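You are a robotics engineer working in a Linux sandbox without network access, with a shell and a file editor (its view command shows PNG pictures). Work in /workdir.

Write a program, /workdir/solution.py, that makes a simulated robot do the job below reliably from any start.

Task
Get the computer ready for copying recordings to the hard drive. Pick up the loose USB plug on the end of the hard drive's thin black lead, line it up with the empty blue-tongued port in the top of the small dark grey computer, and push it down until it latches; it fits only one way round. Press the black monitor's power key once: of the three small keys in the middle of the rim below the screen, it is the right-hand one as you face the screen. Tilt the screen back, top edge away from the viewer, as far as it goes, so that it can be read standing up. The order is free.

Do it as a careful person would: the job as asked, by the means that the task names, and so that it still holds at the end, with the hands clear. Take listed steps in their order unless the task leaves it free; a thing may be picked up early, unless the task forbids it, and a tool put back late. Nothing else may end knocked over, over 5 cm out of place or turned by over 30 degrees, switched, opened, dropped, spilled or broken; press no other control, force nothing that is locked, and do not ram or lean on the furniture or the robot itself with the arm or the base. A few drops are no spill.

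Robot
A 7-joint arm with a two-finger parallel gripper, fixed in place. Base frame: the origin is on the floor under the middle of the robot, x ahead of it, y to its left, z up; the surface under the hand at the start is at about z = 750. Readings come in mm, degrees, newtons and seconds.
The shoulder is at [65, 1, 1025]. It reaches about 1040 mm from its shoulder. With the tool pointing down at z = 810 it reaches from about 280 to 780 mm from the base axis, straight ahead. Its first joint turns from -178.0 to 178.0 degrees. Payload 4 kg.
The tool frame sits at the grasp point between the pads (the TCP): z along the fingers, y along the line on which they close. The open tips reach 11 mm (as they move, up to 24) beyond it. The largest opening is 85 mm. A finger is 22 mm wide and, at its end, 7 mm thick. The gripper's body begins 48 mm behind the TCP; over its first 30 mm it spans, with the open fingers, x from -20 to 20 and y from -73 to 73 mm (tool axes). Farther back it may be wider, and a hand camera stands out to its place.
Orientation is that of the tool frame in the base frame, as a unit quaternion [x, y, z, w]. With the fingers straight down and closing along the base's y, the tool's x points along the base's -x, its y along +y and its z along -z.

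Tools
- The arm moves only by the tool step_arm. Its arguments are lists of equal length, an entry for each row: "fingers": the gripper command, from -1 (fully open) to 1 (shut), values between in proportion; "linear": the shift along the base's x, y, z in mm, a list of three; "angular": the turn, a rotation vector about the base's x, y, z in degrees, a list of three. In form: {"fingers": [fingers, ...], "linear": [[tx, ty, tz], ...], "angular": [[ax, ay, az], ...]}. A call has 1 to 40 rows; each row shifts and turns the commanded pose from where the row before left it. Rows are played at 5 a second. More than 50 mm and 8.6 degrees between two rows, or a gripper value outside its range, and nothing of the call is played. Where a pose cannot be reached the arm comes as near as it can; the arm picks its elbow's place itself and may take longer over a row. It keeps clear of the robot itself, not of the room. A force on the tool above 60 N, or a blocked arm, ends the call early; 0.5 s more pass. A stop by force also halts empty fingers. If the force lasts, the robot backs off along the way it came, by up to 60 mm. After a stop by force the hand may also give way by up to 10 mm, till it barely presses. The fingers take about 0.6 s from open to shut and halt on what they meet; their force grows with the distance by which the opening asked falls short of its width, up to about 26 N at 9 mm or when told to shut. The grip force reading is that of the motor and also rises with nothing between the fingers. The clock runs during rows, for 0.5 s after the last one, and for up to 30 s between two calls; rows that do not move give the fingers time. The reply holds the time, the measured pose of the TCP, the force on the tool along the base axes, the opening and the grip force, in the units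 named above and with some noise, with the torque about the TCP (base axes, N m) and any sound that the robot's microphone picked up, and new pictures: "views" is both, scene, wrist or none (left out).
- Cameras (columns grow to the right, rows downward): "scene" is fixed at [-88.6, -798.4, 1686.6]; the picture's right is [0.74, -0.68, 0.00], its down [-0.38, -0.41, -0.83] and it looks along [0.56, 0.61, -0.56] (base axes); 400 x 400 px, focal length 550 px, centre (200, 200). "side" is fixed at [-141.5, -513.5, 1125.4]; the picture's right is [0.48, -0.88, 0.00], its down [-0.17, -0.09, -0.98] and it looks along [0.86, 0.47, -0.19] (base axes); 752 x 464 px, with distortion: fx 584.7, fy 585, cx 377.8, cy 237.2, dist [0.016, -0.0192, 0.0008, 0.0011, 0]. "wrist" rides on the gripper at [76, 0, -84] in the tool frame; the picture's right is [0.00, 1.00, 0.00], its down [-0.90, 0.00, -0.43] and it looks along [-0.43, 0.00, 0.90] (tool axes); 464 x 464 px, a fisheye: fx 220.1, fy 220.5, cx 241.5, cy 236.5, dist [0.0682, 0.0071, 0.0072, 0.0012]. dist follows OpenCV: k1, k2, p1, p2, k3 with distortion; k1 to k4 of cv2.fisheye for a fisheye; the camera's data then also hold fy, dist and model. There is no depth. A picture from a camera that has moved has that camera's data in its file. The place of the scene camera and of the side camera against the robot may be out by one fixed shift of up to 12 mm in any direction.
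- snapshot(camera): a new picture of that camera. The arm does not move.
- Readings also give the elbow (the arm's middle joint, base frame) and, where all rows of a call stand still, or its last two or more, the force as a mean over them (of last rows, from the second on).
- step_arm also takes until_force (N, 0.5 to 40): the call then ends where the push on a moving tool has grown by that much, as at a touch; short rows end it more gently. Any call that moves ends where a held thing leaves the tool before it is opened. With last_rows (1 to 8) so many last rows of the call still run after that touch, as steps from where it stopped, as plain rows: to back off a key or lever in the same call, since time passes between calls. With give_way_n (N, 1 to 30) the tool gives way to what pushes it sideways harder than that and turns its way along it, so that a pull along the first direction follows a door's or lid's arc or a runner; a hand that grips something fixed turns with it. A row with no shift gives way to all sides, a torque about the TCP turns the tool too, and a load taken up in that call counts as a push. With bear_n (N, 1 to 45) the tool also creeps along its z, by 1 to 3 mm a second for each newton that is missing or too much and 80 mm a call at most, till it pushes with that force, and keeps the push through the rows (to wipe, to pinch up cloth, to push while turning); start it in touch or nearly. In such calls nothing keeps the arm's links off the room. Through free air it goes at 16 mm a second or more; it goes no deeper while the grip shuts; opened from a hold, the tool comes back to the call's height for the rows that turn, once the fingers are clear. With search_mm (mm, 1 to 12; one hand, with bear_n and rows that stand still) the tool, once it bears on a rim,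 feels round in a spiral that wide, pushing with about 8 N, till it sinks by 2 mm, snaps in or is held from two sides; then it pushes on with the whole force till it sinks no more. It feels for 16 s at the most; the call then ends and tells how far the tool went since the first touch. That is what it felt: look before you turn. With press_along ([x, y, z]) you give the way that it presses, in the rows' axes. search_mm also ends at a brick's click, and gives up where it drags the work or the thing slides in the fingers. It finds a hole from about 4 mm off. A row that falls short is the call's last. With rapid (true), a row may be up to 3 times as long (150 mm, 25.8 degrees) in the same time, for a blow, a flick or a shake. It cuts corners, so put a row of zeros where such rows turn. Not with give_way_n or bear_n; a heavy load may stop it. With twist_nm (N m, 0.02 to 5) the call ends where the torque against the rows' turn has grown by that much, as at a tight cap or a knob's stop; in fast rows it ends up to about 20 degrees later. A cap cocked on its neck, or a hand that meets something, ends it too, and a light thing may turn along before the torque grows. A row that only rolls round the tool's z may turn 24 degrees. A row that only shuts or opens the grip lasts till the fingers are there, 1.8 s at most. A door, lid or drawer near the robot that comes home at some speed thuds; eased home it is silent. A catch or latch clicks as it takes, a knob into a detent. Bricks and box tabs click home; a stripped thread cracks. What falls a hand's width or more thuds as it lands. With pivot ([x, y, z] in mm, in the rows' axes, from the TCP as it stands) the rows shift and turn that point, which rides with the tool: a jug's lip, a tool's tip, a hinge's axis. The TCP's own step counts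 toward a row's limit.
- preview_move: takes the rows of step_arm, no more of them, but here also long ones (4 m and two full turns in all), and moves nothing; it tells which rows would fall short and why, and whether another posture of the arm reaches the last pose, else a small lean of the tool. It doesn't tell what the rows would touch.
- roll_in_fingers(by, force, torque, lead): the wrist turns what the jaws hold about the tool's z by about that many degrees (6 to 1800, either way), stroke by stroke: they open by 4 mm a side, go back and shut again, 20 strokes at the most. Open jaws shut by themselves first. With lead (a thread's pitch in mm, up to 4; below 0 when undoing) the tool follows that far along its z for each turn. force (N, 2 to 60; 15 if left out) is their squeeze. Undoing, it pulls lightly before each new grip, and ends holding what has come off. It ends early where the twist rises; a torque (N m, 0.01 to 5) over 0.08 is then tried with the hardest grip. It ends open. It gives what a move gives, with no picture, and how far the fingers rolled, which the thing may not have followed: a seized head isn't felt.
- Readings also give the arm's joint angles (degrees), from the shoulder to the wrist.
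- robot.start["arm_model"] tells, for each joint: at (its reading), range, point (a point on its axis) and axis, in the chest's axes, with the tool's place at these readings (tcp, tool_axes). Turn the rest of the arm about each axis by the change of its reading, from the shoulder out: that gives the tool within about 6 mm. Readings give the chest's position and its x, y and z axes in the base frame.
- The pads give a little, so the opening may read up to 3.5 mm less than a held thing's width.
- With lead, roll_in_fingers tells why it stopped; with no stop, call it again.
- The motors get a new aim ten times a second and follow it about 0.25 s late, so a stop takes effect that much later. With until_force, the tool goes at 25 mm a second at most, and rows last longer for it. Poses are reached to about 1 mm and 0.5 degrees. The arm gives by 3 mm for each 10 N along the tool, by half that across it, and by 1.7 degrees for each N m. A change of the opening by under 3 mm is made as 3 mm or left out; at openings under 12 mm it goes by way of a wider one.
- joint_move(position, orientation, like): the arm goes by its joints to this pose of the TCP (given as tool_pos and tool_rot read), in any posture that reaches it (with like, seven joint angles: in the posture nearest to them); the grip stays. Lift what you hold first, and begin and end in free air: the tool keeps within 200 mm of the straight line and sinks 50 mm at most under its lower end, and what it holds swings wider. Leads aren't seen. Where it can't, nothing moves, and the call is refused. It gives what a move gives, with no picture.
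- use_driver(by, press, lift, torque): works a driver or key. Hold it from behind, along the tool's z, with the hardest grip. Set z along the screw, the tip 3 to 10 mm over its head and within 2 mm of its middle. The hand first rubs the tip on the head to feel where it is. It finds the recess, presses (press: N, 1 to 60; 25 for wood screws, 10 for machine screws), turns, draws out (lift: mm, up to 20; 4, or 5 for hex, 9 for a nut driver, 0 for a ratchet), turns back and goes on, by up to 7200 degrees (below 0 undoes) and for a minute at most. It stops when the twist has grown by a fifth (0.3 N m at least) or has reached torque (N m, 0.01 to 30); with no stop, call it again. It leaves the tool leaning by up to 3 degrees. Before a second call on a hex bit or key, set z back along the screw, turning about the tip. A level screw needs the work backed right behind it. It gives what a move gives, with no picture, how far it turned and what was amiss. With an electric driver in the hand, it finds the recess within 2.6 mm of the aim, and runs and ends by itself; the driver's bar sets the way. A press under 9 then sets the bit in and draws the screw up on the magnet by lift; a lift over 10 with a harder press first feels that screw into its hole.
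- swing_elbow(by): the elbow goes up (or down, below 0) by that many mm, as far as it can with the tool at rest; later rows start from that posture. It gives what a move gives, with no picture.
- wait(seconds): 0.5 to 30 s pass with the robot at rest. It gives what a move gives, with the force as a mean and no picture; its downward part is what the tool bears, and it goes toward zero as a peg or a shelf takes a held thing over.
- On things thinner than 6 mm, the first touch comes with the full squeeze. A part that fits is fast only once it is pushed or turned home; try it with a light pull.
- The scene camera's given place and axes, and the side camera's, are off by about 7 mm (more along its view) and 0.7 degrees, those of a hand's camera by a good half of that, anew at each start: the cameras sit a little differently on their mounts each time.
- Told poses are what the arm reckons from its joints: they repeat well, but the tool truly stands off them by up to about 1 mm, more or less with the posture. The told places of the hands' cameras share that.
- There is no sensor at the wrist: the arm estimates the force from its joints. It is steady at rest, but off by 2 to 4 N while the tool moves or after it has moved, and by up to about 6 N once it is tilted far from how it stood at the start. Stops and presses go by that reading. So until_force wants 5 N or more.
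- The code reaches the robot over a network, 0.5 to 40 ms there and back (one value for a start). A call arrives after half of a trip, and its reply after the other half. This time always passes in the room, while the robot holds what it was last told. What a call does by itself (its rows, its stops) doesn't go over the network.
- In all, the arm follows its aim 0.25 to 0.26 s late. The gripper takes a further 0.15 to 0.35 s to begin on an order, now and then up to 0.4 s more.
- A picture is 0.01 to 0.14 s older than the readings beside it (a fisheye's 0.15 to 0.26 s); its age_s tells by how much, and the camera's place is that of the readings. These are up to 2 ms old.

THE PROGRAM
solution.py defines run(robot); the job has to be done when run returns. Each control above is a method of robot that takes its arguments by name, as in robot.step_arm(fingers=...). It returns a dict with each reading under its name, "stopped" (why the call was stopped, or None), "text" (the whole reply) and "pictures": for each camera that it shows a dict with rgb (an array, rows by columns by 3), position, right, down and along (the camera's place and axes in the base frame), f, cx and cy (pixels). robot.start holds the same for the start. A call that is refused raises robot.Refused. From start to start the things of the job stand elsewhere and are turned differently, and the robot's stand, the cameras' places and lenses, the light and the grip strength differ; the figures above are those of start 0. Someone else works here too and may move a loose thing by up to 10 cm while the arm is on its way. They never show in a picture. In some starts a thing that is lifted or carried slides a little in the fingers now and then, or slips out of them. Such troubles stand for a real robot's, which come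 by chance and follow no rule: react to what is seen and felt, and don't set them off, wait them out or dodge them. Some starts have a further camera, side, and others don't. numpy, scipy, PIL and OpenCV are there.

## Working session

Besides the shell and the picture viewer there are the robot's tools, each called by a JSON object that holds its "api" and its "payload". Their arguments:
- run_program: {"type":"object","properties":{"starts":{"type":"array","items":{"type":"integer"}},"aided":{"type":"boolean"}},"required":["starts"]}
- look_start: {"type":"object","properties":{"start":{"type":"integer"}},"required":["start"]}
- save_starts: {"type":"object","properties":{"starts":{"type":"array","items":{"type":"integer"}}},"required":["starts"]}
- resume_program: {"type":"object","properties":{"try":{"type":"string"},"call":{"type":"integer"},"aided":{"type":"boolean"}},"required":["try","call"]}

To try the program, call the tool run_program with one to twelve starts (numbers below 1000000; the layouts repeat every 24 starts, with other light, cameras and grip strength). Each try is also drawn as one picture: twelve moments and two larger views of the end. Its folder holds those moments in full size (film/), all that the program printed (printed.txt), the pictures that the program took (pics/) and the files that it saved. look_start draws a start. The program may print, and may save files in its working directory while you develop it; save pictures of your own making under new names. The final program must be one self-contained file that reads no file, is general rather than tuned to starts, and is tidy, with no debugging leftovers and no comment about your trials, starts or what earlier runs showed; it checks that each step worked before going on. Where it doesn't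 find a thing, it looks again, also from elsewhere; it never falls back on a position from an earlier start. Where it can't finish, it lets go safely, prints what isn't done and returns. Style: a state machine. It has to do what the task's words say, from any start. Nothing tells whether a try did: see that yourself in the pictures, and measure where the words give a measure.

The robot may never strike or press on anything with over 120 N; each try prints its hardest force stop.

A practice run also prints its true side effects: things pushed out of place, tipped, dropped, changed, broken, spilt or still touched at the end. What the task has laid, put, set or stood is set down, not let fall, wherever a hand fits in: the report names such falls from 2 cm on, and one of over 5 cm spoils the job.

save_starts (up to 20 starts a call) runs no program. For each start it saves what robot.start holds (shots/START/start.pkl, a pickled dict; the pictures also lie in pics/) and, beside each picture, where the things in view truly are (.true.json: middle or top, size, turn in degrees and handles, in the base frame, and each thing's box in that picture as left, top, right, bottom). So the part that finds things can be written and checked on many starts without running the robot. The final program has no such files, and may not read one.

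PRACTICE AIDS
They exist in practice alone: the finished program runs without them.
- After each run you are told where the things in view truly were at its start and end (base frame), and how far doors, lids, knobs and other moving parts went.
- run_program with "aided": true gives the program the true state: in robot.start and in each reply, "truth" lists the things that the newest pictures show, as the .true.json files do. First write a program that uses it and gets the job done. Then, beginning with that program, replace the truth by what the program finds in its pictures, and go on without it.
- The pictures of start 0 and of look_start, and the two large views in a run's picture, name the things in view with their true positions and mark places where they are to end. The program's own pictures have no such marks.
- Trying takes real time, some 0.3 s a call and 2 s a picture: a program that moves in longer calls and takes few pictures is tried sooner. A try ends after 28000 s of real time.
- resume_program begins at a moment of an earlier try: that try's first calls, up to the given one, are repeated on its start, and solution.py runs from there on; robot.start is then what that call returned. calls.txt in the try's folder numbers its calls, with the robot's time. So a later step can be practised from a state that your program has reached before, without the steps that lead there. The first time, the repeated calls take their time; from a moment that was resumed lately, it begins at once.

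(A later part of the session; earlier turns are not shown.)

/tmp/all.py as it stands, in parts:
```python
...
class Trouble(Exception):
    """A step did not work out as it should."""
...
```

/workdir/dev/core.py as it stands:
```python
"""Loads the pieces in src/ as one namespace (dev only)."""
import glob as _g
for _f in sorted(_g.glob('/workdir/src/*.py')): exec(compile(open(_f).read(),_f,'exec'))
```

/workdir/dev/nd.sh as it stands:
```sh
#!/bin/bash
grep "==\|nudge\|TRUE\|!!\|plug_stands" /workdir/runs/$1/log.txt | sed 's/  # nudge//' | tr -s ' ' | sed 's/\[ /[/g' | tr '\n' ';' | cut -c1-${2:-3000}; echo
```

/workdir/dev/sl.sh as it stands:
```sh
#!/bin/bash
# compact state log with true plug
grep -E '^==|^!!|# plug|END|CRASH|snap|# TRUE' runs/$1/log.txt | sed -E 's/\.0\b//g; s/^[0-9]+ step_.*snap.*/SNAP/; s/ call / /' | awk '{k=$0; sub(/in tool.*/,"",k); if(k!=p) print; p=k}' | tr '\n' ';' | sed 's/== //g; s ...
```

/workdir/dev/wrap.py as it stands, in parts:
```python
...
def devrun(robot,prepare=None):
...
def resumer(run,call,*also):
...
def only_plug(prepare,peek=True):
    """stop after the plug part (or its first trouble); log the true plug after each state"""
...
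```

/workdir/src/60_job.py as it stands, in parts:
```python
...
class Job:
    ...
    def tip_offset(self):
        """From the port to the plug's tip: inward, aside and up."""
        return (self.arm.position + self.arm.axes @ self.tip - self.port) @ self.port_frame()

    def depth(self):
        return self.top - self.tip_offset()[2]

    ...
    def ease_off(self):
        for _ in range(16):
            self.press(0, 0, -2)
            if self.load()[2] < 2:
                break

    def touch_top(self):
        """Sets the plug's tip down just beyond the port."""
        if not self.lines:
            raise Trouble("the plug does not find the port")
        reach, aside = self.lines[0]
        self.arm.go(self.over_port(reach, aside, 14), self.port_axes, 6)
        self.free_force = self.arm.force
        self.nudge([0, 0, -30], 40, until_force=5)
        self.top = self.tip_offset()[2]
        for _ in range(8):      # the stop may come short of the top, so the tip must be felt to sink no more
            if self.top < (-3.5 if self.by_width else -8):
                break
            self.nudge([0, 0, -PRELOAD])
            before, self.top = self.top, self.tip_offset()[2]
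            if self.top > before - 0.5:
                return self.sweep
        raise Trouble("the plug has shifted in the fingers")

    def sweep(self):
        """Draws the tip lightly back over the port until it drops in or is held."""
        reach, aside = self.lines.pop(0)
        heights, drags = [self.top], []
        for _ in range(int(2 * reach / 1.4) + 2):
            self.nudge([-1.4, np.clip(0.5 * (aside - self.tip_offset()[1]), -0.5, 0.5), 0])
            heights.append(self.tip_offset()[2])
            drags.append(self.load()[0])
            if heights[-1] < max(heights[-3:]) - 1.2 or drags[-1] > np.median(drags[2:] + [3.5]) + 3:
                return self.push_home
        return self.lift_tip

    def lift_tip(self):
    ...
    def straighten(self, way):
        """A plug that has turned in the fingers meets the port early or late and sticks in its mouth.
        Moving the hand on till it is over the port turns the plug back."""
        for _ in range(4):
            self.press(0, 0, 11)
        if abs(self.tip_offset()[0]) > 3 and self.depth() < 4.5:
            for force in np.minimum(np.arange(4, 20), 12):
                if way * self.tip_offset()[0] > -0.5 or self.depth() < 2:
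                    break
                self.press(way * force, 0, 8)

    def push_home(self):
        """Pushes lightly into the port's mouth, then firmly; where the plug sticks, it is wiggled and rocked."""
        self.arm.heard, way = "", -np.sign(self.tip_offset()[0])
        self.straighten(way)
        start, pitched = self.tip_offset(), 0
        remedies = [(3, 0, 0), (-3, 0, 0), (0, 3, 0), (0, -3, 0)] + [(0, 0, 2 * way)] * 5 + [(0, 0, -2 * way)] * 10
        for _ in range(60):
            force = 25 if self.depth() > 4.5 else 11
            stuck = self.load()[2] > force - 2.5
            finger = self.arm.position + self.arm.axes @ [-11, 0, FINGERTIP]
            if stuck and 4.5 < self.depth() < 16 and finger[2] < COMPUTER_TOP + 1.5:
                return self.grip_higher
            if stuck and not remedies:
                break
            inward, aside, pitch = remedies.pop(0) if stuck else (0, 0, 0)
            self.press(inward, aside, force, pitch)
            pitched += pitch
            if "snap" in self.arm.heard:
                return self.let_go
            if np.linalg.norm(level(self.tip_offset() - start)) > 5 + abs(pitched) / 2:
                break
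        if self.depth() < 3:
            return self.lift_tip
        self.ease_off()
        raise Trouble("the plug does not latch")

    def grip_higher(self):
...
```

{"api": "run_program", "payload": {"starts": [0], "aided": true}}

```text
start 0: the program ran to its end; ended at 219 s after 127 calls; force stops 0; side effects: none; picture: runs/080_start0/film.png
truly, at the start (base frame, mm): hard drive plug middle [442.0, -159.0, 757.0], turned 33.0 degrees; small computer middle [878.0, 175.0, 815.0], turned 172.0 degrees; monitor power key middle [621.0, -348.0, 820.0], slid to -0.0 (shut 0.0, open 1.0); monitor screen middle [636.0, -334.0, 962.0], turned to 0.0 degrees (shut -15.0, open 4.0)
truly, at the end (base frame, mm): hard drive plug middle [915.0, 240.0, 892.0], turned 172.0 degrees; small computer middle [878.0, 175.0, 815.0], turned 172.0 degrees; monitor power key middle [621.0, -348.0, 820.0], slid to -0.0 (shut 0.0, open 1.0); monitor screen middle [636.0, -334.0, 962.0], turned to 0.0 degrees (shut -15.0, open 4.0); computer power button middle [846.0, 250.0, 881.0], slid to -0.0 (shut 0.0, open 2.0); hard drive lead middle [815.0, 199.0, 845.0]; video plug middle [799.0, 125.0, 895.0], turned 172.0 degrees; ukulele capo middle [732.0, 292.0, 755.0], turned -90.0 degrees; capo lever middle [739.0, 265.0, 755.0], turned to 0.0 degrees (shut 0.0, open -24.0); stubby screwdriver middle [925.0, 370.0, 766.0], turned -65.0 degrees; wax tin lid middle [785.0, 435.0, 768.0], turned -90.0 degrees; wax tin middle [785.0, 435.0, 760.0], turned -90.0 degrees; external hard drive middle [745.0, 43.0, 758.0], turned -167.0 degrees; computer cord middle [913.0, -10.0, 796.0]; shelf light cord middle [925.0, 500.0, 1179.0]; computer plug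 middle [1018.0, -60.0, 880.0], turned -90.0 degrees
truly, parts that move: monitor power key slides from 0 (shut) to 1 (open) mm: -0 at the start, -0 to -0 on the way, -0 at the end; monitor screen turns from -15 (shut) to 4 (open) degrees: 0 at the start, 0 to 0 on the way, 0 at the end; tuner display turns from -150 (shut) to 150 (open) degrees: -0 at the start, -0 to -0 on the way, -0 at the end; tuner power button slides from 0 (shut) to 1 (open) mm: -0 at the start, -0 to -0 on the way, -0 at the end; monitor dimmer key slides from 0 (shut) to 1 (open) mm: -0 at the start, -0 to -0 on the way, -0 at the end; computer power button slides from 0 (shut) to 2 (open) mm: -0 at the start, -0 to -0 on the way, -0 at the end; capo lever turns from 0 (shut) to -24 (open) degrees: 0 at the start, 0 to 0 on the way, 0 at the end; spruce ukulele c string tuning peg turns from 0 (shut) to 360 (open) degrees: -0 at the start, -0 to -0 on the way, -0 at the end
END ['the plug is not latched in its port', 'the power key is not pressed', 'the screen is not tilted back']
```

```bash
cd /workdir && dev/sl.sh 080_start0 | sed 's/.*grip_faces/grip_faces/'; dev/nd.sh 080_start0 | sed 's/.*== touch_top/touch_top/'
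```

```text
grip_faces 53;bring_plug 57;plug [761, 152, 1018] [994, 1043] in tool [ 2.6 -0.3 21.6];touch_top 64;sweep 67;push_home 74;grip_higher 91;push_home 108;SNAP;let_go 116;plug [915, 240, 892] [868, 915] in tool [-36.8  -0.2  94.8];plug_stands 0.43;done 127;END ['the plug is not latched in its port', 'the power key is not pressed', 'the screen is not tilted back'];
touch_top call 64; [9.8 -0.2 -3.4] [-1.2 0.3 -1.1] ; [10.1 -0.2 -3.3] [-2.8 0.1 2. ] ;== sweep call 67; [9.9 -0.2 -3.4] [0. 1.1 1.5] ; [9. -0.3 -3.8] [-0.5 1. 1.5] ; [7.5 -0.7 -3.5] [0.5 1.2 1.9] ; [6.2 -0.6 -3.6] [0.4 1.4 1.4] ; [5.4 -0.7 -3.6] [0.8 0.3 2.2] ; [4.4 -0.1 -3.5] [2.1 -0. 2. ] ; [1.4 -0.4 -7.2] [2.2 -1.7 -1.2] ;== push_home call 74; [1.5 -0.4 -7.2] [1.3 -2.3 1.1] ; [1.4 0.1 -7.8] [-0.3 -2.6 3.1] ; [1.6 -0.2 -8.1] [0.2 -2.1 4.1] ; [1.4 -0.1 -10. ] [-0.4 -2.7 4.5] ; [1.5 0. -10.3] [-0.6 -1.7 5.6] ; [1.3 -0.1 -10.7] [-1.4 -2.1 7.1] ; [1.4 -0. -11.1] [-1. -1.7 8.2] ; [1.5 -0.2 -11.3] [-0. -0.6 9.6] ; [1.6 -0.1 -11.7] [-1.3 -1.1 11.8] ; [2. -0.3 -12.2] [-2.2 -1.6 13.3] ; [2.1 -0.3 -12.3] [0.1 -0.8 14.1] ; [1.9 -0. -13.4] [-1.9 -0.7 15.4] ; [1.9 -0. -13.5] [0.1 -0.2 16.5] ; [2. -0. -13.5] [-1.2 -0.8 18.8] ; [2.1 0.1 -13.4] [-2.2 -1.3 20.6] ; [2.1 -0. -13.4] [-1.2 -0.3 22. ] ; [2.2 0.1 -13.4] [-2. -0.7 23.6] ;== grip_higher call 91; [2.2 -0. -13.4] [0.8 -0.3 20.9] ; [2.1 -0. -13.4] [0.4 0.3 19.4] ; [2.1 -0. -13.5] [1.3 0.7 17.7] ; [2. -0. -13.5] [2.5 1.3 15.2] ; [1.9 -0. -13.5] [1.8 0.6 13.9] ; [1.9 -0.1 -13.5] [1.2 0.9 12.6] ; [1.8 -0. -13.5] [0.5 0.1 10.6] ; [1.7 -0.1 -13.5] [1.3 0.3 9. ] ; [1.7 -0.1 -13.5] [2.8 0.9 6.8] ; [1.7 -0.1 -13.5] [0.2 -0.1 5.6] ; [1.6 -0.1 -13.6] [1. 0.1 4. ] ; [1.6 -0.1 -13.5] [2.4 0.8 1.6] ;== push_home call 108; [1. -0.4 -13.6] [-1.2 -0.8 1.7] ; [1. -0.3 -13.7] [-2.4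 -1.3 4.2] ; [1. -0.2 -13.6] [-1.5 -0.6 5.4] ; [1. -0.3 -13.6] [-1. -1.1 6.9] ; [1.2 -0.4 -13.7] [-0.8 -0.2 8.8] ; [1.1 -0.3 -13.7] [-1.6 -0.5 10.5] ; [1.1 -0.2 -14.8] [-2.3 -0.3 11.4] ; [1.1 -0.2 -15.7] [0.2 0.7 12.2] ;== let_go call 116; [1. -0.2 -15.7] [1. 1.2 10.7] ; [1. -0.1 -15.8] [0.9 0.4 8.7] ; [0.9 -0.2 -15.8] [1.7 0.7 7.1] ; [1. -0.1 -15.8] [2.6 1.1 5.4] ; [0.9 -0.2 -15.8] [0.7 -0. 3.1] ; [0.8 -0.2 -15.8] [1.7 0.4 1.4] ; # plug_stands 0.43;== done call 127;
```

{"api": "run_program", "payload": {"starts": [1,4,5,6,7,8], "aided": true}}

```text
start 1: the program ran to its end; ended at 366 s after 233 calls; force stops 0; side effects: computer is still touched; usb plug is still touched; drive lead is still touched; picture: runs/081_start1/film.png
truly, at the start (base frame, mm): hard drive plug middle [442.0, -159.0, 757.0], turned 33.0 degrees; small computer middle [895.0, 124.0, 815.0], turned -179.0 degrees; monitor screen middle [636.0, -334.0, 962.0], turned to 0.0 degrees (shut -15.0, open 4.0); long white string offcut middle [314.0, -342.0, 754.0]; long white string offcut middle [282.0, -443.0, 755.0]; torn plain string sleeve middle [298.0, -419.0, 752.0], its own corners [[246.0, -384.0, 752.0], [258.0, -467.0, 752.0], [340.0, -471.0, 752.0], [343.0, -364.0, 752.0]], 100% lying open; felt pick middle [251.0, -479.0, 754.0], turned -90.0 degrees; side cutting pliers middle [352.0, -279.0, 757.0], turned -90.0 degrees; medium old black string middle [307.0, -488.0, 753.0]; peach-dot string sleeve middle [338.0, -448.0, 752.0], its own corners [[284.0, -407.0, 752.0], [299.0, -504.0, 752.0], [394.0, -490.0, 752.0], [376.0, -390.0, 752.0]], 100% lying open; opened string packet middle [366.0, -414.0, 755.0], turned -52.0 degrees; long old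 black string middle [349.0, -465.0, 757.0]; mahogany ukulele g string middle [366.0, -566.0, 818.0], slid to 0.0 (shut 0.0, open 3.0); mahogany ukulele c string middle [376.0, -571.0, 818.0], slid to 0.0 (shut 0.0, open 3.0)
truly, at the end (base frame, mm): hard drive plug middle [921.0, 198.0, 899.0], turned 175.0 degrees; small computer middle [895.0, 124.0, 815.0], turned -179.0 degrees; monitor screen middle [636.0, -334.0, 962.0], turned to 0.0 degrees (shut -15.0, open 4.0); computer power button middle [852.0, 193.0, 881.0], slid to -0.0 (shut 0.0, open 2.0); hard drive lead middle [787.0, 131.0, 831.0]; video plug middle [825.0, 63.0, 895.0], turned -179.0 degrees; capo lever middle [739.0, 265.0, 755.0], turned to 0.0 degrees (shut 0.0, open -24.0); ukulele capo middle [732.0, 292.0, 755.0], turned -90.0 degrees; stubby screwdriver middle [925.0, 370.0, 766.0], turned -65.0 degrees; computer cord middle [936.0, -56.0, 781.0]; computer plug middle [1018.0, -60.0, 880.0], turned -90.0 degrees; external hard drive middle [726.0, 7.0, 758.0], turned -132.0 degrees; wax tin lid middle [785.0, 435.0, 768.0], turned -90.0 degrees; wax tin middle [785.0, 435.0, 760.0], turned -90.0 degrees; monitor video lead middle [745.0, -112.0, 788.0]; wiping sponge middle [900.0, 570.0, 766.0]
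truly, parts that move: monitor screen turns from -15 (shut) to 4 (open) degrees: 0 at the start, 0 to 0 on the way, 0 at the end; mahogany ukulele g string slides from 0 (shut) to 3 (open) mm: 0 at the start, 0 to 0 on the way, 0 at the end; mahogany ukulele c string slides from 0 (shut) to 3 (open) mm: 0 at the start, 0 to 0 on the way, 0 at the end; tuner display turns from -150 (shut) to 150 (open) degrees: -0 at the start, -0 to -0 on the way, -0 at the end; computer power button slides from 0 (shut) to 2 (open) mm: -0 at the start, -0 to -0 on the way, -0 at the end; capo lever turns from 0 (shut) to -24 (open) degrees: 0 at the start, 0 to 0 on the way, 0 at the end; spruce ukulele e string tuning peg turns from 0 (shut) to 360 (open) degrees: 0 at the start, 0 to 0 on the way, 0 at the end; pliers handle turns from 0 (shut) to 62 (open) degrees: -0 at the start, -0 to -0 on the way, -0 at the end
push_home the plug does not latch
END ['the plug is not latched in its port', 'the power key is not pressed', 'the screen is not tilted back']

start 4: the program ran to its end; ended at 236 s after 125 calls; force stops 0; side effects: none; picture: runs/081_start4/film.png
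truly, at the start (base frame, mm): hard drive plug middle [442.0, -159.0, 757.0], turned 33.0 degrees; small computer middle [896.0, 142.0, 815.0], turned 166.0 degrees; monitor screen middle [636.0, -334.0, 962.0], turned to 0.0 degrees (shut -15.0, open 4.0); spruce ukulele e string tuning peg middle [548.0, 339.0, 765.0], turned to 0.0 degrees (shut 0.0, open 360.0); video plug middle [813.0, 100.0, 895.0], turned 166.0 degrees; hard drive lead middle [540.0, -27.0, 753.0]; capo lever middle [739.0, 265.0, 755.0], turned to 0.0 degrees (shut 0.0, open -24.0); ukulele capo middle [732.0, 292.0, 755.0], turned -90.0 degrees
truly, at the end (base frame, mm): hard drive plug middle [935.0, 205.0, 892.0], turned 166.0 degrees; small computer middle [896.0, 142.0, 815.0], turned 166.0 degrees; monitor screen middle [636.0, -334.0, 962.0], turned to 0.0 degrees (shut -15.0, open 4.0); computer power button middle [872.0, 220.0, 881.0], slid to -0.0 (shut 0.0, open 2.0); hard drive lead middle [838.0, 186.0, 845.0]; video plug middle [813.0, 100.0, 895.0], turned 166.0 degrees; capo lever middle [739.0, 265.0, 755.0], turned to 0.0 degrees (shut 0.0, open -24.0); ukulele capo middle [732.0, 292.0, 755.0], turned -90.0 degrees; stubby screwdriver middle [925.0, 370.0, 766.0], turned -65.0 degrees; external hard drive middle [748.0, 47.0, 758.0], turned -178.0 degrees; wax tin lid middle [785.0, 435.0, 768.0], turned -90.0 degrees; wax tin middle [785.0, 435.0, 760.0], turned -90.0 degrees; computer cord middle [915.0, -23.0, 791.0]; computer plug middle [1018.0, -60.0, 880.0], turned -90.0 degrees; shelf light cord middle [925.0, 500.0, 1179.0]; shelf light plug middle [1018.0, 500.0, 1190.0], turned -90.0 degrees
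truly, parts that move: monitor screen turns from -15 (shut) to 4 (open) degrees: 0 at the start, 0 to 0 on the way, 0 at the end; spruce ukulele e string tuning peg turns from 0 (shut) to 360 (open) degrees: 0 at the start, 0 to 0 on the way, 0 at the end; capo lever turns from 0 (shut) to -24 (open) degrees: 0 at the start, 0 to 0 on the way, 0 at the end; spruce ukulele a string slides from 0 (shut) to 3 (open) mm: 0 at the start, 0 to 0 on the way, 0 at the end; tuner display turns from -150 (shut) to 150 (open) degrees: -0 at the start, -0 to -0 on the way, -0 at the end; computer power button slides from 0 (shut) to 2 (open) mm: -0 at the start, -0 to -0 on the way, -0 at the end; pliers handle turns from 0 (shut) to 62 (open) degrees: -0 at the start, -0 to -0 on the way, -0 at the end; mahogany ukulele c string tuning peg turns from 0 (shut) to 360 (open) degrees: -0 at the start, -0 to -0 on the way, -0 at the end
END ['the plug is not latched in its port', 'the power key is not pressed', 'the screen is not tilted back']

start 5: the program ran to its end; ended at 220 s after 116 calls; force stops 0; side effects: none; picture: runs/081_start5/film.png
truly, at the start (base frame, mm): hard drive plug middle [442.0, -209.0, 757.0], turned 33.0 degrees; small computer middle [851.0, 60.0, 815.0], turned 178.0 degrees; monitor screen middle [636.0, -384.0, 962.0], turned to 0.0 degrees (shut -15.0, open 4.0)
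truly, at the end (base frame, mm): hard drive plug middle [878.0, 129.0, 891.0], turned 178.0 degrees; small computer middle [851.0, 60.0, 815.0], turned 178.0 degrees; monitor screen middle [636.0, -384.0, 962.0], turned to 0.0 degrees (shut -15.0, open 4.0); computer power button middle [811.0, 131.0, 881.0], slid to -0.0 (shut 0.0, open 2.0); hard drive lead middle [751.0, 60.0, 847.0]; video plug middle [778.0, 2.0, 895.0], turned 178.0 degrees; capo lever middle [739.0, 215.0, 755.0], turned to 0.0 degrees (shut 0.0, open -24.0); ukulele capo middle [732.0, 242.0, 755.0], turned -90.0 degrees; external hard drive middle [694.0, -50.0, 758.0], turned -114.0 degrees; stubby screwdriver middle [925.0, 320.0, 766.0], turned -65.0 degrees; computer cord middle [911.0, -98.0, 787.0]; wax tin lid middle [785.0, 385.0, 768.0], turned -90.0 degrees; wax tin middle [785.0, 385.0, 760.0], turned -90.0 degrees; computer plug middle [1018.0, -110.0, 880.0], turned -90.0 degrees; monitor video lead middle [732.0, -169.0, 789.0]; monitor cord middle [758.0, -209.0, 763.0]
truly, parts that move: monitor screen turns from -15 (shut) to 4 (open) degrees: 0 at the start, 0 to 0 on the way, 0 at the end; computer power button slides from 0 (shut) to 2 (open) mm: -0 at the start, -0 to -0 on the way, -0 at the end; capo lever turns from 0 (shut) to -24 (open) degrees: 0 at the start, 0 to 0 on the way, 0 at the end; spruce ukulele g string tuning peg turns from 0 (shut) to 360 (open) degrees: -0 at the start, -0 to -0 on the way, -0 at the end; spruce ukulele e string tuning peg turns from 0 (shut) to 360 (open) degrees: 0 at the start, 0 to 0 on the way, 0 at the end; pliers handle turns from 0 (shut) to 62 (open) degrees: -0 at the start, -0 to -0 on the way, -0 at the end; tuner display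 turns from -150 (shut) to 150 (open) degrees: -0 at the start, -0 to -0 on the way, -0 at the end; mahogany ukulele c string tuning peg turns from 0 (shut) to 360 (open) degrees: -0 at the start, -0 to -0 on the way, -0 at the end
END ['the plug is not latched in its port', 'the power key is not pressed', 'the screen is not tilted back']

start 6: the program ran to its end; ended at 208 s after 119 calls; force stops 0; side effects: none; picture: runs/081_start6/film.png
truly, at the start (base frame, mm): hard drive plug middle [442.0, -209.0, 757.0], turned 33.0 degrees; small computer middle [901.0, 42.0, 815.0], turned -174.0 degrees; monitor power key middle [621.0, -398.0, 820.0], slid to -0.0 (shut 0.0, open 1.0); monitor screen middle [636.0, -384.0, 962.0], turned to 0.1 degrees (shut -15.0, open 4.0); hard drive lead middle [540.0, -77.0, 753.0]; spruce ukulele e string tuning peg middle [548.0, 289.0, 765.0], turned to 0.0 degrees (shut 0.0, open 360.0); spruce ukulele a string tuning peg middle [548.0, 323.0, 774.0], turned to 0.0 degrees (shut 0.0, open 360.0)
truly, at the end (base frame, mm): hard drive plug middle [921.0, 114.0, 892.0], turned -174.0 degrees; small computer middle [901.0, 42.0, 815.0], turned -174.0 degrees; monitor power key middle [621.0, -398.0, 820.0], slid to -0.0 (shut 0.0, open 1.0); monitor screen middle [636.0, -384.0, 962.0], turned to 0.1 degrees (shut -15.0, open 4.0); computer power button middle [852.0, 107.0, 881.0], slid to -0.0 (shut 0.0, open 2.0); hard drive lead middle [796.0, 59.0, 846.0]; video plug middle [837.0, -26.0, 895.0], turned -174.0 degrees; capo lever middle [739.0, 215.0, 755.0], turned to 0.0 degrees (shut 0.0, open -24.0); ukulele capo middle [732.0, 242.0, 755.0], turned -90.0 degrees; computer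 plug middle [1018.0, -110.0, 880.0], turned -90.0 degrees; external hard drive middle [722.0, -49.0, 758.0], turned -125.0 degrees; computer cord middle [962.0, -95.0, 777.0]; stubby screwdriver middle [925.0, 320.0, 766.0], turned -65.0 degrees; wax tin lid middle [785.0, 385.0, 768.0], turned -90.0 degrees; wax tin middle [785.0, 385.0, 760.0], turned -90.0 degrees; monitor video lead middle [832.0, -216.0, 792.0]
truly, parts that move: monitor power key slides from 0 (shut) to 1 (open) mm: -0 at the start, -0 to -0 on the way, -0 at the end; monitor screen turns from -15 (shut) to 4 (open) degrees: 0.1 at the start, 0.1 to 0.1 on the way, 0.1 at the end; spruce ukulele e string tuning peg turns from 0 (shut) to 360 (open) degrees: 0 at the start, 0 to 0 on the way, 0 at the end; spruce ukulele a string tuning peg turns from 0 (shut) to 360 (open) degrees: 0 at the start, 0 to 0 on the way, 0 at the end; computer power button slides from 0 (shut) to 2 (open) mm: -0 at the start, -0 to -0 on the way, -0 at the end; capo lever turns from 0 (shut) to -24 (open) degrees: 0 at the start, 0 to 0 on the way, 0 at the end; spruce ukulele g string tuning peg turns from 0 (shut) to 360 (open) degrees: -0 at the start, -0 to -0 on the way, -0 at the end; tuner display turns from -150 (shut) to 150 (open) degrees: -0 at the start, -0 to -0 on the way, -0 at the end
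END ['the plug is not latched in its port', 'the power key is not pressed', 'the screen is not tilted back']

start 7: the program ran to its end; ended at 226 s after 122 calls; force stops 0; side effects: usb plug is still touched; drive lead is still touched; picture: runs/081_start7/film.png
truly, at the start (base frame, mm): hard drive plug middle [442.0, -159.0, 757.0], turned 33.0 degrees; small computer middle [850.0, 46.0, 815.0], turned 180.0 degrees; monitor screen middle [636.0, -334.0, 962.0], turned to 0.0 degrees (shut -15.0, open 4.0); torn plain string sleeve middle [298.0, -419.0, 752.0], its own corners [[246.0, -384.0, 752.0], [258.0, -467.0, 752.0], [340.0, -471.0, 752.0], [343.0, -364.0, 752.0]], 100% lying open; side cutting pliers middle [353.0, -279.0, 757.0], turned -90.0 degrees; felt pick middle [251.0, -479.0, 754.0], turned -90.0 degrees; opened string packet middle [366.0, -414.0, 755.0], turned -52.0 degrees; peach-dot string sleeve middle [338.0, -448.0, 752.0], its own corners [[284.0, -407.0, 752.0], [299.0, -504.0, 752.0], [394.0, -490.0, 752.0], [377.0, -390.0, 752.0]], 100% lying open; medium old black string middle [307.0, -488.0, 753.0]; long old black string middle [349.0, -465.0, 757.0]; mahogany ukulele g string middle [366.0, -566.0, 818.0], slid to 0.0 (shut 0.0, open 3.0); mahogany ukulele g string tuning peg middle [445.0, -348.0, 776.0], turned to -0.0 degrees (shut 0.0, open 360.0); mahogany ukulele c string middle [376.0, -571.0, 818.0], slid to 0.0 (shut 0.0, open 3.0); medium white string offcut middle [422.0, -297.0, 752.0]; nail clipper lever middle [437.0, -393.0, 768.0], turned to -0.0 degrees (shut 0.0, open 28.0); thick old black string middle [327.0, -522.0, 753.0]
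truly, at the end (base frame, mm): hard drive plug middle [889.0, 115.0, 893.0], turned 180.0 degrees; small computer middle [850.0, 46.0, 815.0], turned 180.0 degrees; monitor screen middle [636.0, -334.0, 962.0], turned to 0.0 degrees (shut -15.0, open 4.0); hard drive lead middle [758.0, 54.0, 851.0]; video plug middle [779.0, -14.0, 895.0], turned 180.0 degrees; computer plug middle [1018.0, -60.0, 880.0], turned -90.0 degrees; computer cord middle [914.0, -80.0, 786.0]; capo lever middle [739.0, 265.0, 755.0], turned to 0.0 degrees (shut 0.0, open -24.0); ukulele capo middle [732.0, 292.0, 755.0], turned -89.0 degrees; external hard drive middle [691.0, -24.0, 758.0], turned -91.0 degrees; stubby screwdriver middle [925.0, 370.0, 766.0], turned -65.0 degrees; monitor plug middle [1018.0, -180.0, 880.0], turned -90.0 degrees; monitor cord middle [758.0, -159.0, 763.0]; monitor video lead middle [758.0, -180.0, 790.0]; wax tin lid middle [785.0, 435.0, 768.0], turned -90.0 degrees; wax tin middle [785.0, 435.0, 760.0], turned -90.0 degrees
truly, parts that move: monitor screen turns from -15 (shut) to 4 (open) degrees: 0 at the start, 0 to 0 on the way, 0 at the end; mahogany ukulele g string slides from 0 (shut) to 3 (open) mm: 0 at the start, 0 to 0 on the way, 0 at the end; mahogany ukulele g string tuning peg turns from 0 (shut) to 360 (open) degrees: -0 at the start, -0 to -0 on the way, -0 at the end; mahogany ukulele c string slides from 0 (shut) to 3 (open) mm: 0 at the start, 0 to 0 on the way, 0 at the end; nail clipper lever turns from 0 (shut) to 28 (open) degrees: -0 at the start, -0 to -0 on the way, -0 at the end; tuner display turns from -150 (shut) to 150 (open) degrees: -0 at the start, -0 to -0 on the way, -0 at the end; pliers handle turns from 0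 (shut) to 62 (open) degrees: -0 at the start, -0 to -0 on the way, -0 at the end; mahogany ukulele c string tuning peg turns from 0 (shut) to 360 (open) degrees: -0 at the start, -0 to -0 on the way, -0 at the end
push_home the plug does not latch
END ['the plug is not latched in its port', 'the power key is not pressed', 'the screen is not tilted back']

start 8: the program ran to its end; ended at 121 s after 55 calls; force stops 0; side effects: monitor panel is still touched; picture: runs/081_start8/film.png
truly, at the start (base frame, mm): hard drive plug middle [442.0, -159.0, 757.0], turned 33.0 degrees; small computer middle [893.0, 99.0, 815.0], turned -175.0 degrees; monitor screen middle [636.0, -334.0, 962.0], turned to 0.0 degrees (shut -15.0, open 4.0)
truly, at the end (base frame, mm): hard drive plug middle [450.0, 156.0, 757.0], turned 179.0 degrees; small computer middle [893.0, 99.0, 815.0], turned -175.0 degrees; monitor screen middle [636.0, -335.0, 962.0], turned to 1.0 degrees (shut -15.0, open 4.0); hard drive lead middle [587.0, 60.0, 753.0]; spruce ukulele e string tuning peg middle [548.0, 339.0, 765.0], turned to 0.0 degrees (shut 0.0, open 360.0); spruce ukulele a string tuning peg middle [548.0, 373.0, 774.0], turned to 0.0 degrees (shut 0.0, open 360.0); spruce ukulele c string tuning peg middle [632.0, 339.0, 766.0], turned to -0.0 degrees (shut 0.0, open 360.0); external hard drive middle [690.0, -25.0, 758.0], turned -90.0 degrees; capo lever middle [739.0, 265.0, 755.0], turned to 0.0 degrees (shut 0.0, open -24.0); ukulele capo middle [732.0, 292.0, 755.0], turned -90.0 degrees; video plug middle [828.0, 32.0, 895.0], turned -175.0 degrees; pliers handle middle [433.0, -278.0, 758.0], turned to 0.0 degrees (shut 0.0, open 62.0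); side cutting pliers middle [352.0, -279.0, 757.0], turned -90.0 degrees; tuner display middle [516.0, -295.0, 800.0], turned to -0.0 degrees (shut -150.0, open 150.0); clip tuner middle [513.0, -304.0, 774.0], turned -26.0 degrees; mahogany ukulele c string tuning peg middle [460.0, -318.0, 768.0], turned to -0.0 degrees (shut 0.0, open 360.0)
truly, parts that move: monitor screen turns from -15 (shut) to 4 (open) degrees: 0 at the start, 0 to 1 on the way, 1 at the end; computer power button slides from 0 (shut) to 2 (open) mm: -0 at the start, -0 to -0 on the way, -0 at the end; capo lever turns from 0 (shut) to -24 (open) degrees: 0 at the start, 0 to 0 on the way, 0 at the end; spruce ukulele e string tuning peg turns from 0 (shut) to 360 (open) degrees: 0 at the start, 0 to 0 on the way, 0 at the end; tuner display turns from -150 (shut) to 150 (open) degrees: -0 at the start, -0 to -0 on the way, -0 at the end; pliers handle turns from 0 (shut) to 62 (open) degrees: -0 at the start, -0 to -0 on the way, 0 at the end; mahogany ukulele c string tuning peg turns from 0 (shut) to 360 (open) degrees: -0 at the start, -0 to -0 on the way, -0 at the end; mahogany ukulele g string tuning peg turns from 0 (shut) to 360 (open) degrees: -0 at the start, -0 to -0 on the way, -0 at the end
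grip_faces stopped in row 9: the arm was blocked (forearm on something outside); the comman
END ['the plug is not latched in its port', 'the power key is not pressed', 'the screen is not tilted back']
```

```bash
cd /workdir
for r in 081_start1 081_start7; do dev/sl.sh $r | sed 's/.*grip_faces/grip_faces/' | cut -c1-420; done; dev/nd.sh 081_start7 9000| sed 's/.*== touch_top/touch_top/' | sed 's/\.\([] ]\)/\1/g' | cut -c1-2200;  dev/nd.sh 081_start1 9000| sed 's/.*== bring_plug//' | sed 's/\.\([] ]\)/\1/g' | cut -c1-2600
```

```text
grip_faces 63;bring_plug 67;plug [770, 107, 1014] [992, 1037] in tool [-1.7 -0.6 22.5];touch_top 74;sweep 78;lift_tip 94;touch_top 96;sweep 99;lift_tip 121;touch_top 123;sweep 127;push_home 130;grip_higher 150;push_home 166;!! push_home the plug does not latch;stop 233;END ['the plug is not latched in its port', 'the power key is not pressed', 'the screen is not tilted back'];
grip_faces 60;bring_plug 64;plug [724, 37, 1014] [996, 1032] in tool [-2.   0.2 22.4];touch_top 70;sweep 73;push_home 75;!! push_home the plug does not latch;stop 122;END ['the plug is not latched in its port', 'the power key is not pressed', 'the screen is not tilted back'];
touch_top call 70; [11.3 0.5 -4.6] [0.6 0.2 0.9] ; [10.7 0.3 -4 ] [0.7 -0.4 3.6] ;== sweep call 73; [10.7 0.3 -3.9] [3.5 -0.3 3.9] ; [10.7 0.3 -3.9] [6.8 -0.1 3.2] ;== push_home call 75; [10.7 0.4 -3.9] [1.3 -0.1 5.9] ; [11.9 0.3 -4.9] [0.1 -0.6 6.8] ; [12.3 0.2 -5.6] [0.3 0 7.8] ; [12.4 0.3 -5.5] [1.6 0.2 8.6] ; [13.8 0.5 -6.8] [0.5 0.2 8.2] ; [14.7 0.5 -7.6] [0.4 0.6 8.9] ; [14.7 0.5 -7.6] [2.8 0.3 8.9] ; [14.7 0.4 -7.6] [0.5 -0.4 10.4] ; [14.7 0.5 -7.6] [-1 -0 10.7] ; [15.4 0.4 -7.1] [0.8 0.4 11.2] -2.0; [15.5 0.3 -6.8] [3.1 -0.2 9.6] -2.0; [15.6 1 -5.4] [3.4 0.4 15 ] -2.0; [15.8 1 -3 ] [-0.3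 -0.7 17.3] -2.0; [15.7 1 1.5] [0.3 -1.4 18.8] -2.0; [15.8 1.2 0.8] [-1.3 0.1 14.8] 2.0; [15.8 1.2 0.7] [-1.5 -0.6 12.2] 2.0; [15.9 1.2 -0 ] [-0.8 -0.5 11.6] 2.0; [16 1.2 -0.5] [2.4 -0.7 9.6] 2.0; [15.8 1.3 -1.1] [-0.3 -0.2 10.7] 2.0; [15.7 1.3 -1.5] [0.1 -0.1 9.4] 2.0; [13.7 -0.1 -9.2] [0.3 -1.1 5.2] 2.0; [13.7 -0.1 -9.2] [-0.9 -0.1 6.9] ; [13.7 -0 -9.1] [-1.9 -0.3 8.6] ; [13.8 -0.1 -9.2] [-2.1 -0.8 10.8] ; [13.8 -0.1 -9.1] [-1.5 -0.3 12.2] ; [13.9 -0.1 -9 ] [-1.4 -0.8 14.4] ; [14 -0.1 -9.1] [-0.9 -0.1 16 ] ; [14 -0.1 -9 ] [-2 -0.2 17.9] ; [14.1 -0.1 -9 ] [-3.6 -0.3 20.4] ; [14.2 -0.1 -8.9] [-1.4 -0.1 21.7] ; [14.3 -0.3 -8.8] [-0.2 -0.5 22.3] ; [14.4 -0.3 -8.8] [-0.7 -0.6 23.4] ; [13.9 -0.3 -9.3] [-3.4 -0.6 23.7] 2.0; [13.5 -0.3 -9.6] [-0.2 0.7 23.2] 2.0; [13.4 -0.2 -9.6] [-1.2 -0 24 ] 2.0; [13.2 -0.2 -9.6] [-0.1 0.1 21.9] ; [13.2 -0.2 -9.6] [1.5 0.2 19.1] ; [13.1 -0.1 -9.6] [2.6 0.3 17.4] ; [13.1 -0.2 -9.6] [1.4 0.2 15.7] ; [13 -0.2 -9.6] [2.5 0.4 13.9] ; [12.9 -0.2 -9.6] [0.5 0.6 13.2] ; [12.9 -0.2 -9.7] [2.2 0.8 10.6] ; [12.9 -0.4 -9.7] [1.4 0.1 9.2] ; [12.9 -0.4 -9.6] [-0.2 -0.1 7.1] ; [12.9 -0.4 -9.6] [2.5 0.8 5.1] ; [12.8 -0.5 -9.7] [1.9 0 3.8] ; [12.5 -0.5 -9.7] [-0.3 0.3 1.6] ;!! push_home the plug does not latch;== stop call 122;

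 call 67;== touch_top call 74; [8.9 0.3 -1.9] [-0.1 -0.5 -0.5] ; [9 -0.4 -3.3] [0.4 -1.1 -0.6] ; [9.2 -0.3 -3.7] [-2.6 -1.7 2 ] ;== sweep call 78; [8.7 -0.5 -4.5] [1.9 -2.4 0.8] ; [8.1 -0.3 -4.7] [3.1 -1.8 1.5] ; [7.7 -0.4 -4.5] [6.8 -0.8 1.1] ; [7.2 -0.5 -4.5] [7.5 -0.8 1.6] ; [6.1 -0.4 -3.9] [7.4 -1.6 1.4] ; [4.8 -0.5 -3.5] [7.1 -1.4 2.1] ; [3.5 -0.2 -3 ] [6.5 -1.8 1.9] ; [1.8 0 -2.7] [6.9 -1.7 2.8] ; [0.2 -0.2 -2.4] [6.7 -2.3 2.5] ; [-1.5 -0 -2.1] [6.6 -2.1 2.7] ; [-3.1 0 -2.2] [6.6 -2.7 4 ] ; [-4.9 0.2 -2.3] [6 -2.6 3.2] ; [-6.2 0.3 -2.4] [5.3 -2.3 4.2] ; [-9 0.2 -2.8] [5 -1.6 3.4] ; [-10.9 0.5 -2.9] [4.8 -2.8 3 ] ; [-12.5 0.5 -3.7] [4.7 -2.5 2.9] ;== lift_tip call 94; [-12.5 0.6 -4.2] [2.6 -1.6 1.6] ; [-13 0.9 6.3] [-0.2 -0.8 -2.4] ;== touch_top call 96; [13.7 1 -0.2] [-0.9 -1.1 0.7] ; [13.8 1.1 -0.2] [-1.6 -1.3 4.1] ;== sweep call 99; [13.5 0.9 -0.2] [2 -1 4] ; [12.3 0.8 -0.4] [2.6 1.2 4.5] ; [10.6 0.5 -0.6] [1.3 -1.2 3.7] ; [9 0.7 -0.8] [1.4 -1.4 3.3] ; [7.5 0.8 -1.1] [1.2 -2 3.8] ; [5.2 0.9 -1.4] [1.6 0.4 2.9] ; [4 1.1 -2 ] [1 -0.1 2.9] ; [1.7 1.1 -2.2] [-1.1 -1.2 3.1] ; [0.4 1.7 -2.7] [-0.4 -1.4 3.4] ; [-0.6 1.8 -3 ] [0.5 -0.5 1.6] ; [-2.8 1.5 -3.3] [-0.1 -2 1 ] ; [-4.6 0.9 -3.4] [-0.9 -0.1 1.5] ; [-6.3 0.8 -3.5] [-0.4 -1.7 -1.8] ; [-7.9 1 -3.5] [-0.2 -1.1 -1.3] ; [-9.4 1.2 -3.8] [-0.3 0.5 0.4] ; [-10.8 1.2 -3.6] [-1.5 -0.4 0.5] ; [-12.1 0.8 -4 ] [-0.6 -1.6 -0.1] ; [-13.4 0.9 -3.9] [-1.3 -1.1 0.8] ; [-15 1.2 -3.8] [-0.4 -2 1.3] ; [-16.2 1.2 -3.5] [-0.8 -1.5 1.5] ; [-17.6 1.3 -3.4] [-0.6 -0.8 -1 ] ; [-19 1.5 -3.3] [-0.3 0.7 1.3] ;== lift_tip call 121; [-19.1 1.4 -2.3] [0.2 -0.3 0.1] ; [-19.7 1.9 10 ] [-1.1 -0.6 -0.3] ;== touch_top call 123; [14.4 -1.3 -4 ] [-0.1 1.4 -0.3] ; [14.2 -1.3 -3.8] [-2 0.3 2 ] ;== sweep call 127; [13.3 -1.1 -4.4] [0.7 0.6 2.9] ; [11.9 -1.1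 -5 ] [1.6 0.2 2.2] ; [10.6 -1.4 -6 ] [2.2 1.1 1.8] ;== push_home call 130; [10.9 -1.3 -6.2] [-2.2 -0.3 4.4] ; [10.6 -1.2 -6.4] [-0.9 -0.4 5.3] ; [10.4 -0.9 -6.6] [-2 -0.7 6.8] ; [9.1 -0.6 -7.7] [-3.6 -0.3 6.9] ; [6.7 -0.5 -10 ] [-2.9 -0.1 6.3] ; [4.6 -0.9 -12.5] [1.4 0.5 5.6] ; [4 -0.9 -13.3] [0.3 1.3 4.2] ; [3.1 -1 -14.6] [3.1 1.1 5.7] ; [1.5 -0.9 -14.7] [4.2 0.5 6.4] ; [-0.1 -0.6 -14.5] [4.5 1.7 6.3] ; [-0.1 -0.7 -14.6] [1.2 0.8 8.3] ; [-0.1 -0.6 -14.5] [-2.1 -0.1 10.4] ; [0 -0.6 -14.6] [-3.5 -0.2 13.1] ; [0.1 -0.6 -14.6] [-1.2 -0.2 13.9] ; [0.2 -0.7 -14.5] [0 0.6 15.6] ; [0.2 -0.7 -14.6] [-3.3 -0.3 17.7] ; [0.3 -0.7 -14.5] [-0.9 0.1 18.8] ; [0.2 -0.7 -14.6] [-2.3 -0.3 21.2] ; [0.3 -0.7 -14.6] [-0.9 0.4 21.7] ; [0.3 -0.6 -14.5] [-0.9 -0.2 23.1] ;== grip_higher call 150; [0.3 -0.6 -14
```

```bash
cd /workdir && python3 - <<'E'
import glob,re
for f in sorted(glob.glob('runs/0[5-8]*/log.txt')):
    if not re.search(r'/(050|062|071|076|080|081)_',f): continue
    st=None; out=[]; cur=None
    for l in open(f):
        if l.startswith('=='):
            if cur: out.append(f"max{max([c[3] for c in cur[:-1]] or [0]):.1f}/last{cur[-1][3]:.1f}@{cur[-1][0]:.1f}{l.split()[1][0].upper()}")
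            cur=[] if l.split()[1]=='sweep' else None
        elif cur is not None and 'nudge' in l: cur.append([float(x) for x in re.findall(r'-?\d+\.?\d*',l)[:6]])
    print(f.split('/')[1].replace('_start',':'),*out,end=' | ')
E
```

```text
050:30 max2.5/last5.9@0.4P | 050:31 max3.0/last4.1@1.4P | 050:32 max5.6/last2.6@-1.3P | 050:35 max4.1/last3.3@-0.8P | 050:37 max2.5/last1.9@0.4P | 050:38 max1.6/last4.1@-0.6P | 050:40 max3.7/last6.3@1.8P | 050:43 max2.7/last1.8@-1.1P | 050:44 | 050:45 max3.8/last6.0@2.8P | 050:46 max6.3/last4.5@-0.5P | 050:53 max3.0/last2.7@0.3P | 062:210 max3.3/last1.7@2.3P | 062:212 max3.9/last1.9@-0.5P | 062:221 max4.7/last2.1@-0.9P | 071:242 max4.6/last3.5@2.8P | 071:243 max2.4/last3.2@2.7P | 071:249 max4.8/last2.8@-1.8P | 071:252 max0.9/last4.2@-0.3P | 071:255 max5.5/last6.7@1.5P | 071:256 max3.9/last3.7@-0.4P | 071:257 max3.2/last6.8@3.2P | 071:258 max3.0/last4.3@1.8P | 071:261 | 071:262 max4.5/last3.1@-0.8P | 071:263 max2.9/last1.6@-1.3P | 071:282 max3.1/last2.3@-0.5P | 076:261 max1.9/last3.5@2.8P | 080:0 max2.1/last2.2@1.4P | 081:1 max7.5/last4.7@-12.5L max2.6/last-0.3@-19.0L max1.6/last2.2@10.6P | 081:4 max3.5/last0.9@-5.9P | 081:5 max4.0/last2.9@4.4P | 081:6 max0.0/last0.7@8.6P | 081:7 max3.5/last6.8@10.7P | 081:8 | 
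```

```bash
cd /workdir && python3 - <<'E'
p='/workdir/src/60_job.py'; s=open(p).read()
def rep(a,b):
    global s
    assert s.count(a)==1,a
    s=s.replace(a,b)
rep("drags[-1] > np.median(drags[2:] + [3.5]) + 3:","drags[-1] > min(np.median(drags[2:] + [3.5]) + 3, 6.3):")
rep("if way * self.tip_offset()[0] > -0.5 or self.depth() < 2:","if way * self.tip_offset()[0] > -0.5:")
rep('''        if self.depth() < 3:
            return self.lift_tip
        self.ease_off()
        raise Trouble("the plug does not latch")
''','''        return self.lift_tip
''')
rep('raise Trouble("the plug does not find the port")','raise Trouble("the plug does not go into the port")')
open(p,'w').write(s)
E
cat > dev/res.sh <<'E'
#!/bin/bash
# res.sh RUN CALL : solution.py = plug part only, from that state
cat > /workdir/solution.py <<X
import sys; sys.path.insert(0,'/workdir/dev')
from wrap import *
def run(robot): devrun(robot,only_plug(resumer('$1',$2)))
X
E
chmod +x dev/res.sh; dev/res.sh 081_start1 74
```

```text
(no output)
```

{"api": "resume_program", "payload": {"try": "081_start1", "call": 74, "aided": true}}

```text
start 1: the program ran to its end; ended at 235 s after 54 calls; force stops 0; side effects: none; picture: runs/082_start1/film.png
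truly, at the start (base frame, mm): hard drive plug middle [442.0, -159.0, 757.0], turned 33.0 degrees; small computer middle [895.0, 124.0, 815.0], turned -179.0 degrees; monitor screen middle [636.0, -334.0, 962.0], turned to 0.0 degrees (shut -15.0, open 4.0); long white string offcut middle [314.0, -342.0, 754.0]; long white string offcut middle [282.0, -443.0, 755.0]; torn plain string sleeve middle [298.0, -419.0, 752.0], its own corners [[246.0, -384.0, 752.0], [258.0, -467.0, 752.0], [340.0, -471.0, 752.0], [343.0, -364.0, 752.0]], 100% lying open; felt pick middle [251.0, -479.0, 754.0], turned -90.0 degrees; side cutting pliers middle [352.0, -279.0, 757.0], turned -90.0 degrees; medium old black string middle [307.0, -488.0, 753.0]; peach-dot string sleeve middle [338.0, -448.0, 752.0], its own corners [[284.0, -407.0, 752.0], [299.0, -504.0, 752.0], [394.0, -490.0, 752.0], [376.0, -390.0, 752.0]], 100% lying open; opened string packet middle [366.0, -414.0, 755.0], turned -52.0 degrees; long old black string middle [349.0, -465.0, 757.0]; mahogany ukulele g string middle [366.0, -566.0, 818.0], slid to 0.0 (shut 0.0, open 3.0); mahogany ukulele c string middle [376.0, -571.0, 818.0], slid to 0.0 (shut 0.0, open 3.0)
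truly, at the end (base frame, mm): hard drive plug middle [917.0, 194.0, 892.0], turned -179.0 degrees; small computer middle [895.0, 124.0, 815.0], turned -179.0 degrees; monitor screen middle [636.0, -334.0, 962.0], turned to 0.0 degrees (shut -15.0, open 4.0); computer power button middle [852.0, 193.0, 881.0], slid to -0.0 (shut 0.0, open 2.0); hard drive lead middle [796.0, 129.0, 845.0]; video plug middle [825.0, 63.0, 895.0], turned -179.0 degrees; capo lever middle [739.0, 265.0, 755.0], turned to 0.0 degrees (shut 0.0, open -24.0); ukulele capo middle [732.0, 292.0, 755.0], turned -90.0 degrees; stubby screwdriver middle [925.0, 370.0, 766.0], turned -65.0 degrees; external hard drive middle [726.0, 7.0, 758.0], turned -132.0 degrees; wax tin lid middle [785.0, 435.0, 768.0], turned -90.0 degrees; computer plug middle [1018.0, -60.0, 880.0], turned -90.0 degrees; wax tin middle [785.0, 435.0, 760.0], turned -90.0 degrees; computer cord middle [936.0, -56.0, 781.0]; monitor video lead middle [745.0, -112.0, 788.0]; shelf light cord middle [925.0, 500.0, 1179.0]
truly, parts that move: monitor screen turns from -15 (shut) to 4 (open) degrees: 0 at the start, 0 to 0 on the way, 0 at the end; mahogany ukulele g string slides from 0 (shut) to 3 (open) mm: 0 at the start, 0 to 0 on the way, 0 at the end; mahogany ukulele c string slides from 0 (shut) to 3 (open) mm: 0 at the start, 0 to 0 on the way, 0 at the end; tuner display turns from -150 (shut) to 150 (open) degrees: -0 at the start, -0 to -0 on the way, -0 at the end; capo lever turns from 0 (shut) to -24 (open) degrees: 0 at the start, 0 to 0 on the way, 0 at the end; pliers handle turns from 0 (shut) to 62 (open) degrees: -0 at the start, -0 to -0 on the way, -0 at the end; mahogany ukulele c string tuning peg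 turns from 0 (shut) to 360 (open) degrees: -0 at the start, -0 to -0 on the way, -0 at the end; mahogany ukulele g string tuning peg turns from 0 (shut) to 360 (open) degrees: -0 at the start, -0 to -0 on the way, -0 at the end
END ['the plug is not latched in its port', 'the power key is not pressed', 'the screen is not tilted back']
```

```bash
cd /workdir && dev/res.sh 081_start7 70
```

```text
(no output)
```

{"api": "resume_program", "payload": {"try": "081_start7", "call": 70, "aided": true}}

```text
start 7: the program ran to its end; ended at 359 s after 156 calls; force stops 0; side effects: usb plug is still touched; drive lead is still touched; picture: runs/083_start7/film.png
truly, at the start (base frame, mm): hard drive plug middle [442.0, -159.0, 757.0], turned 33.0 degrees; small computer middle [850.0, 46.0, 815.0], turned 180.0 degrees; monitor screen middle [636.0, -334.0, 962.0], turned to 0.0 degrees (shut -15.0, open 4.0); torn plain string sleeve middle [298.0, -419.0, 752.0], its own corners [[246.0, -384.0, 752.0], [258.0, -467.0, 752.0], [340.0, -471.0, 752.0], [343.0, -364.0, 752.0]], 100% lying open; side cutting pliers middle [353.0, -279.0, 757.0], turned -90.0 degrees; felt pick middle [251.0, -479.0, 754.0], turned -90.0 degrees; opened string packet middle [366.0, -414.0, 755.0], turned -52.0 degrees; peach-dot string sleeve middle [338.0, -448.0, 752.0], its own corners [[284.0, -407.0, 752.0], [299.0, -504.0, 752.0], [394.0, -490.0, 752.0], [377.0, -390.0, 752.0]], 100% lying open; medium old black string middle [307.0, -488.0, 753.0]; long old black string middle [349.0, -465.0, 757.0]; mahogany ukulele g string middle [366.0, -566.0, 818.0], slid to 0.0 (shut 0.0, open 3.0); mahogany ukulele g string tuning peg middle [445.0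, -348.0, 776.0], turned to -0.0 degrees (shut 0.0, open 360.0); mahogany ukulele c string middle [376.0, -571.0, 818.0], slid to 0.0 (shut 0.0, open 3.0); medium white string offcut middle [422.0, -297.0, 752.0]; nail clipper lever middle [437.0, -393.0, 768.0], turned to -0.0 degrees (shut 0.0, open 28.0); thick old black string middle [327.0, -522.0, 753.0]
truly, at the end (base frame, mm): hard drive plug middle [887.0, 116.0, 893.0], turned 179.0 degrees; small computer middle [850.0, 46.0, 815.0], turned 180.0 degrees; monitor screen middle [636.0, -334.0, 962.0], turned to 0.0 degrees (shut -15.0, open 4.0); hard drive lead middle [757.0, 54.0, 851.0]; video plug middle [779.0, -14.0, 895.0], turned 180.0 degrees; computer plug middle [1018.0, -60.0, 880.0], turned -90.0 degrees; computer cord middle [914.0, -81.0, 786.0]; capo lever middle [739.0, 265.0, 755.0], turned to 0.0 degrees (shut 0.0, open -24.0); ukulele capo middle [732.0, 292.0, 755.0], turned -89.0 degrees; external hard drive middle [691.0, -24.0, 758.0], turned -91.0 degrees; stubby screwdriver middle [925.0, 370.0, 766.0], turned -65.0 degrees; monitor plug middle [1018.0, -180.0, 880.0], turned -90.0 degrees; monitor cord middle [758.0, -159.0, 763.0]; monitor video lead middle [758.0, -180.0, 790.0]; wax tin lid middle [785.0, 435.0, 768.0], turned -90.0 degrees; wax tin middle [785.0, 435.0, 760.0], turned -90.0 degrees
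truly, parts that move: monitor screen turns from -15 (shut) to 4 (open) degrees: 0 at the start, 0 to 0 on the way, 0 at the end; mahogany ukulele g string slides from 0 (shut) to 3 (open) mm: 0 at the start, 0 to 0 on the way, 0 at the end; mahogany ukulele g string tuning peg turns from 0 (shut) to 360 (open) degrees: -0 at the start, -0 to -0 on the way, -0 at the end; mahogany ukulele c string slides from 0 (shut) to 3 (open) mm: 0 at the start, 0 to 0 on the way, 0 at the end; nail clipper lever turns from 0 (shut) to 28 (open) degrees: -0 at the start, -0 to -0 on the way, -0 at the end; tuner display turns from -150 (shut) to 150 (open) degrees: -0 at the start, -0 to -0 on the way, -0 at the end; pliers handle turns from 0 (shut) to 62 (open) degrees: -0 at the start, -0 to -0 on the way, -0 at the end; mahogany ukulele c string tuning peg turns from 0 (shut) to 360 (open) degrees: -0 at the start, -0 to -0 on the way, -0 at the end
touch_top the plug has shifted in the fingers
END ['the plug is not latched in its port', 'the power key is not pressed', 'the screen is not tilted back']
```

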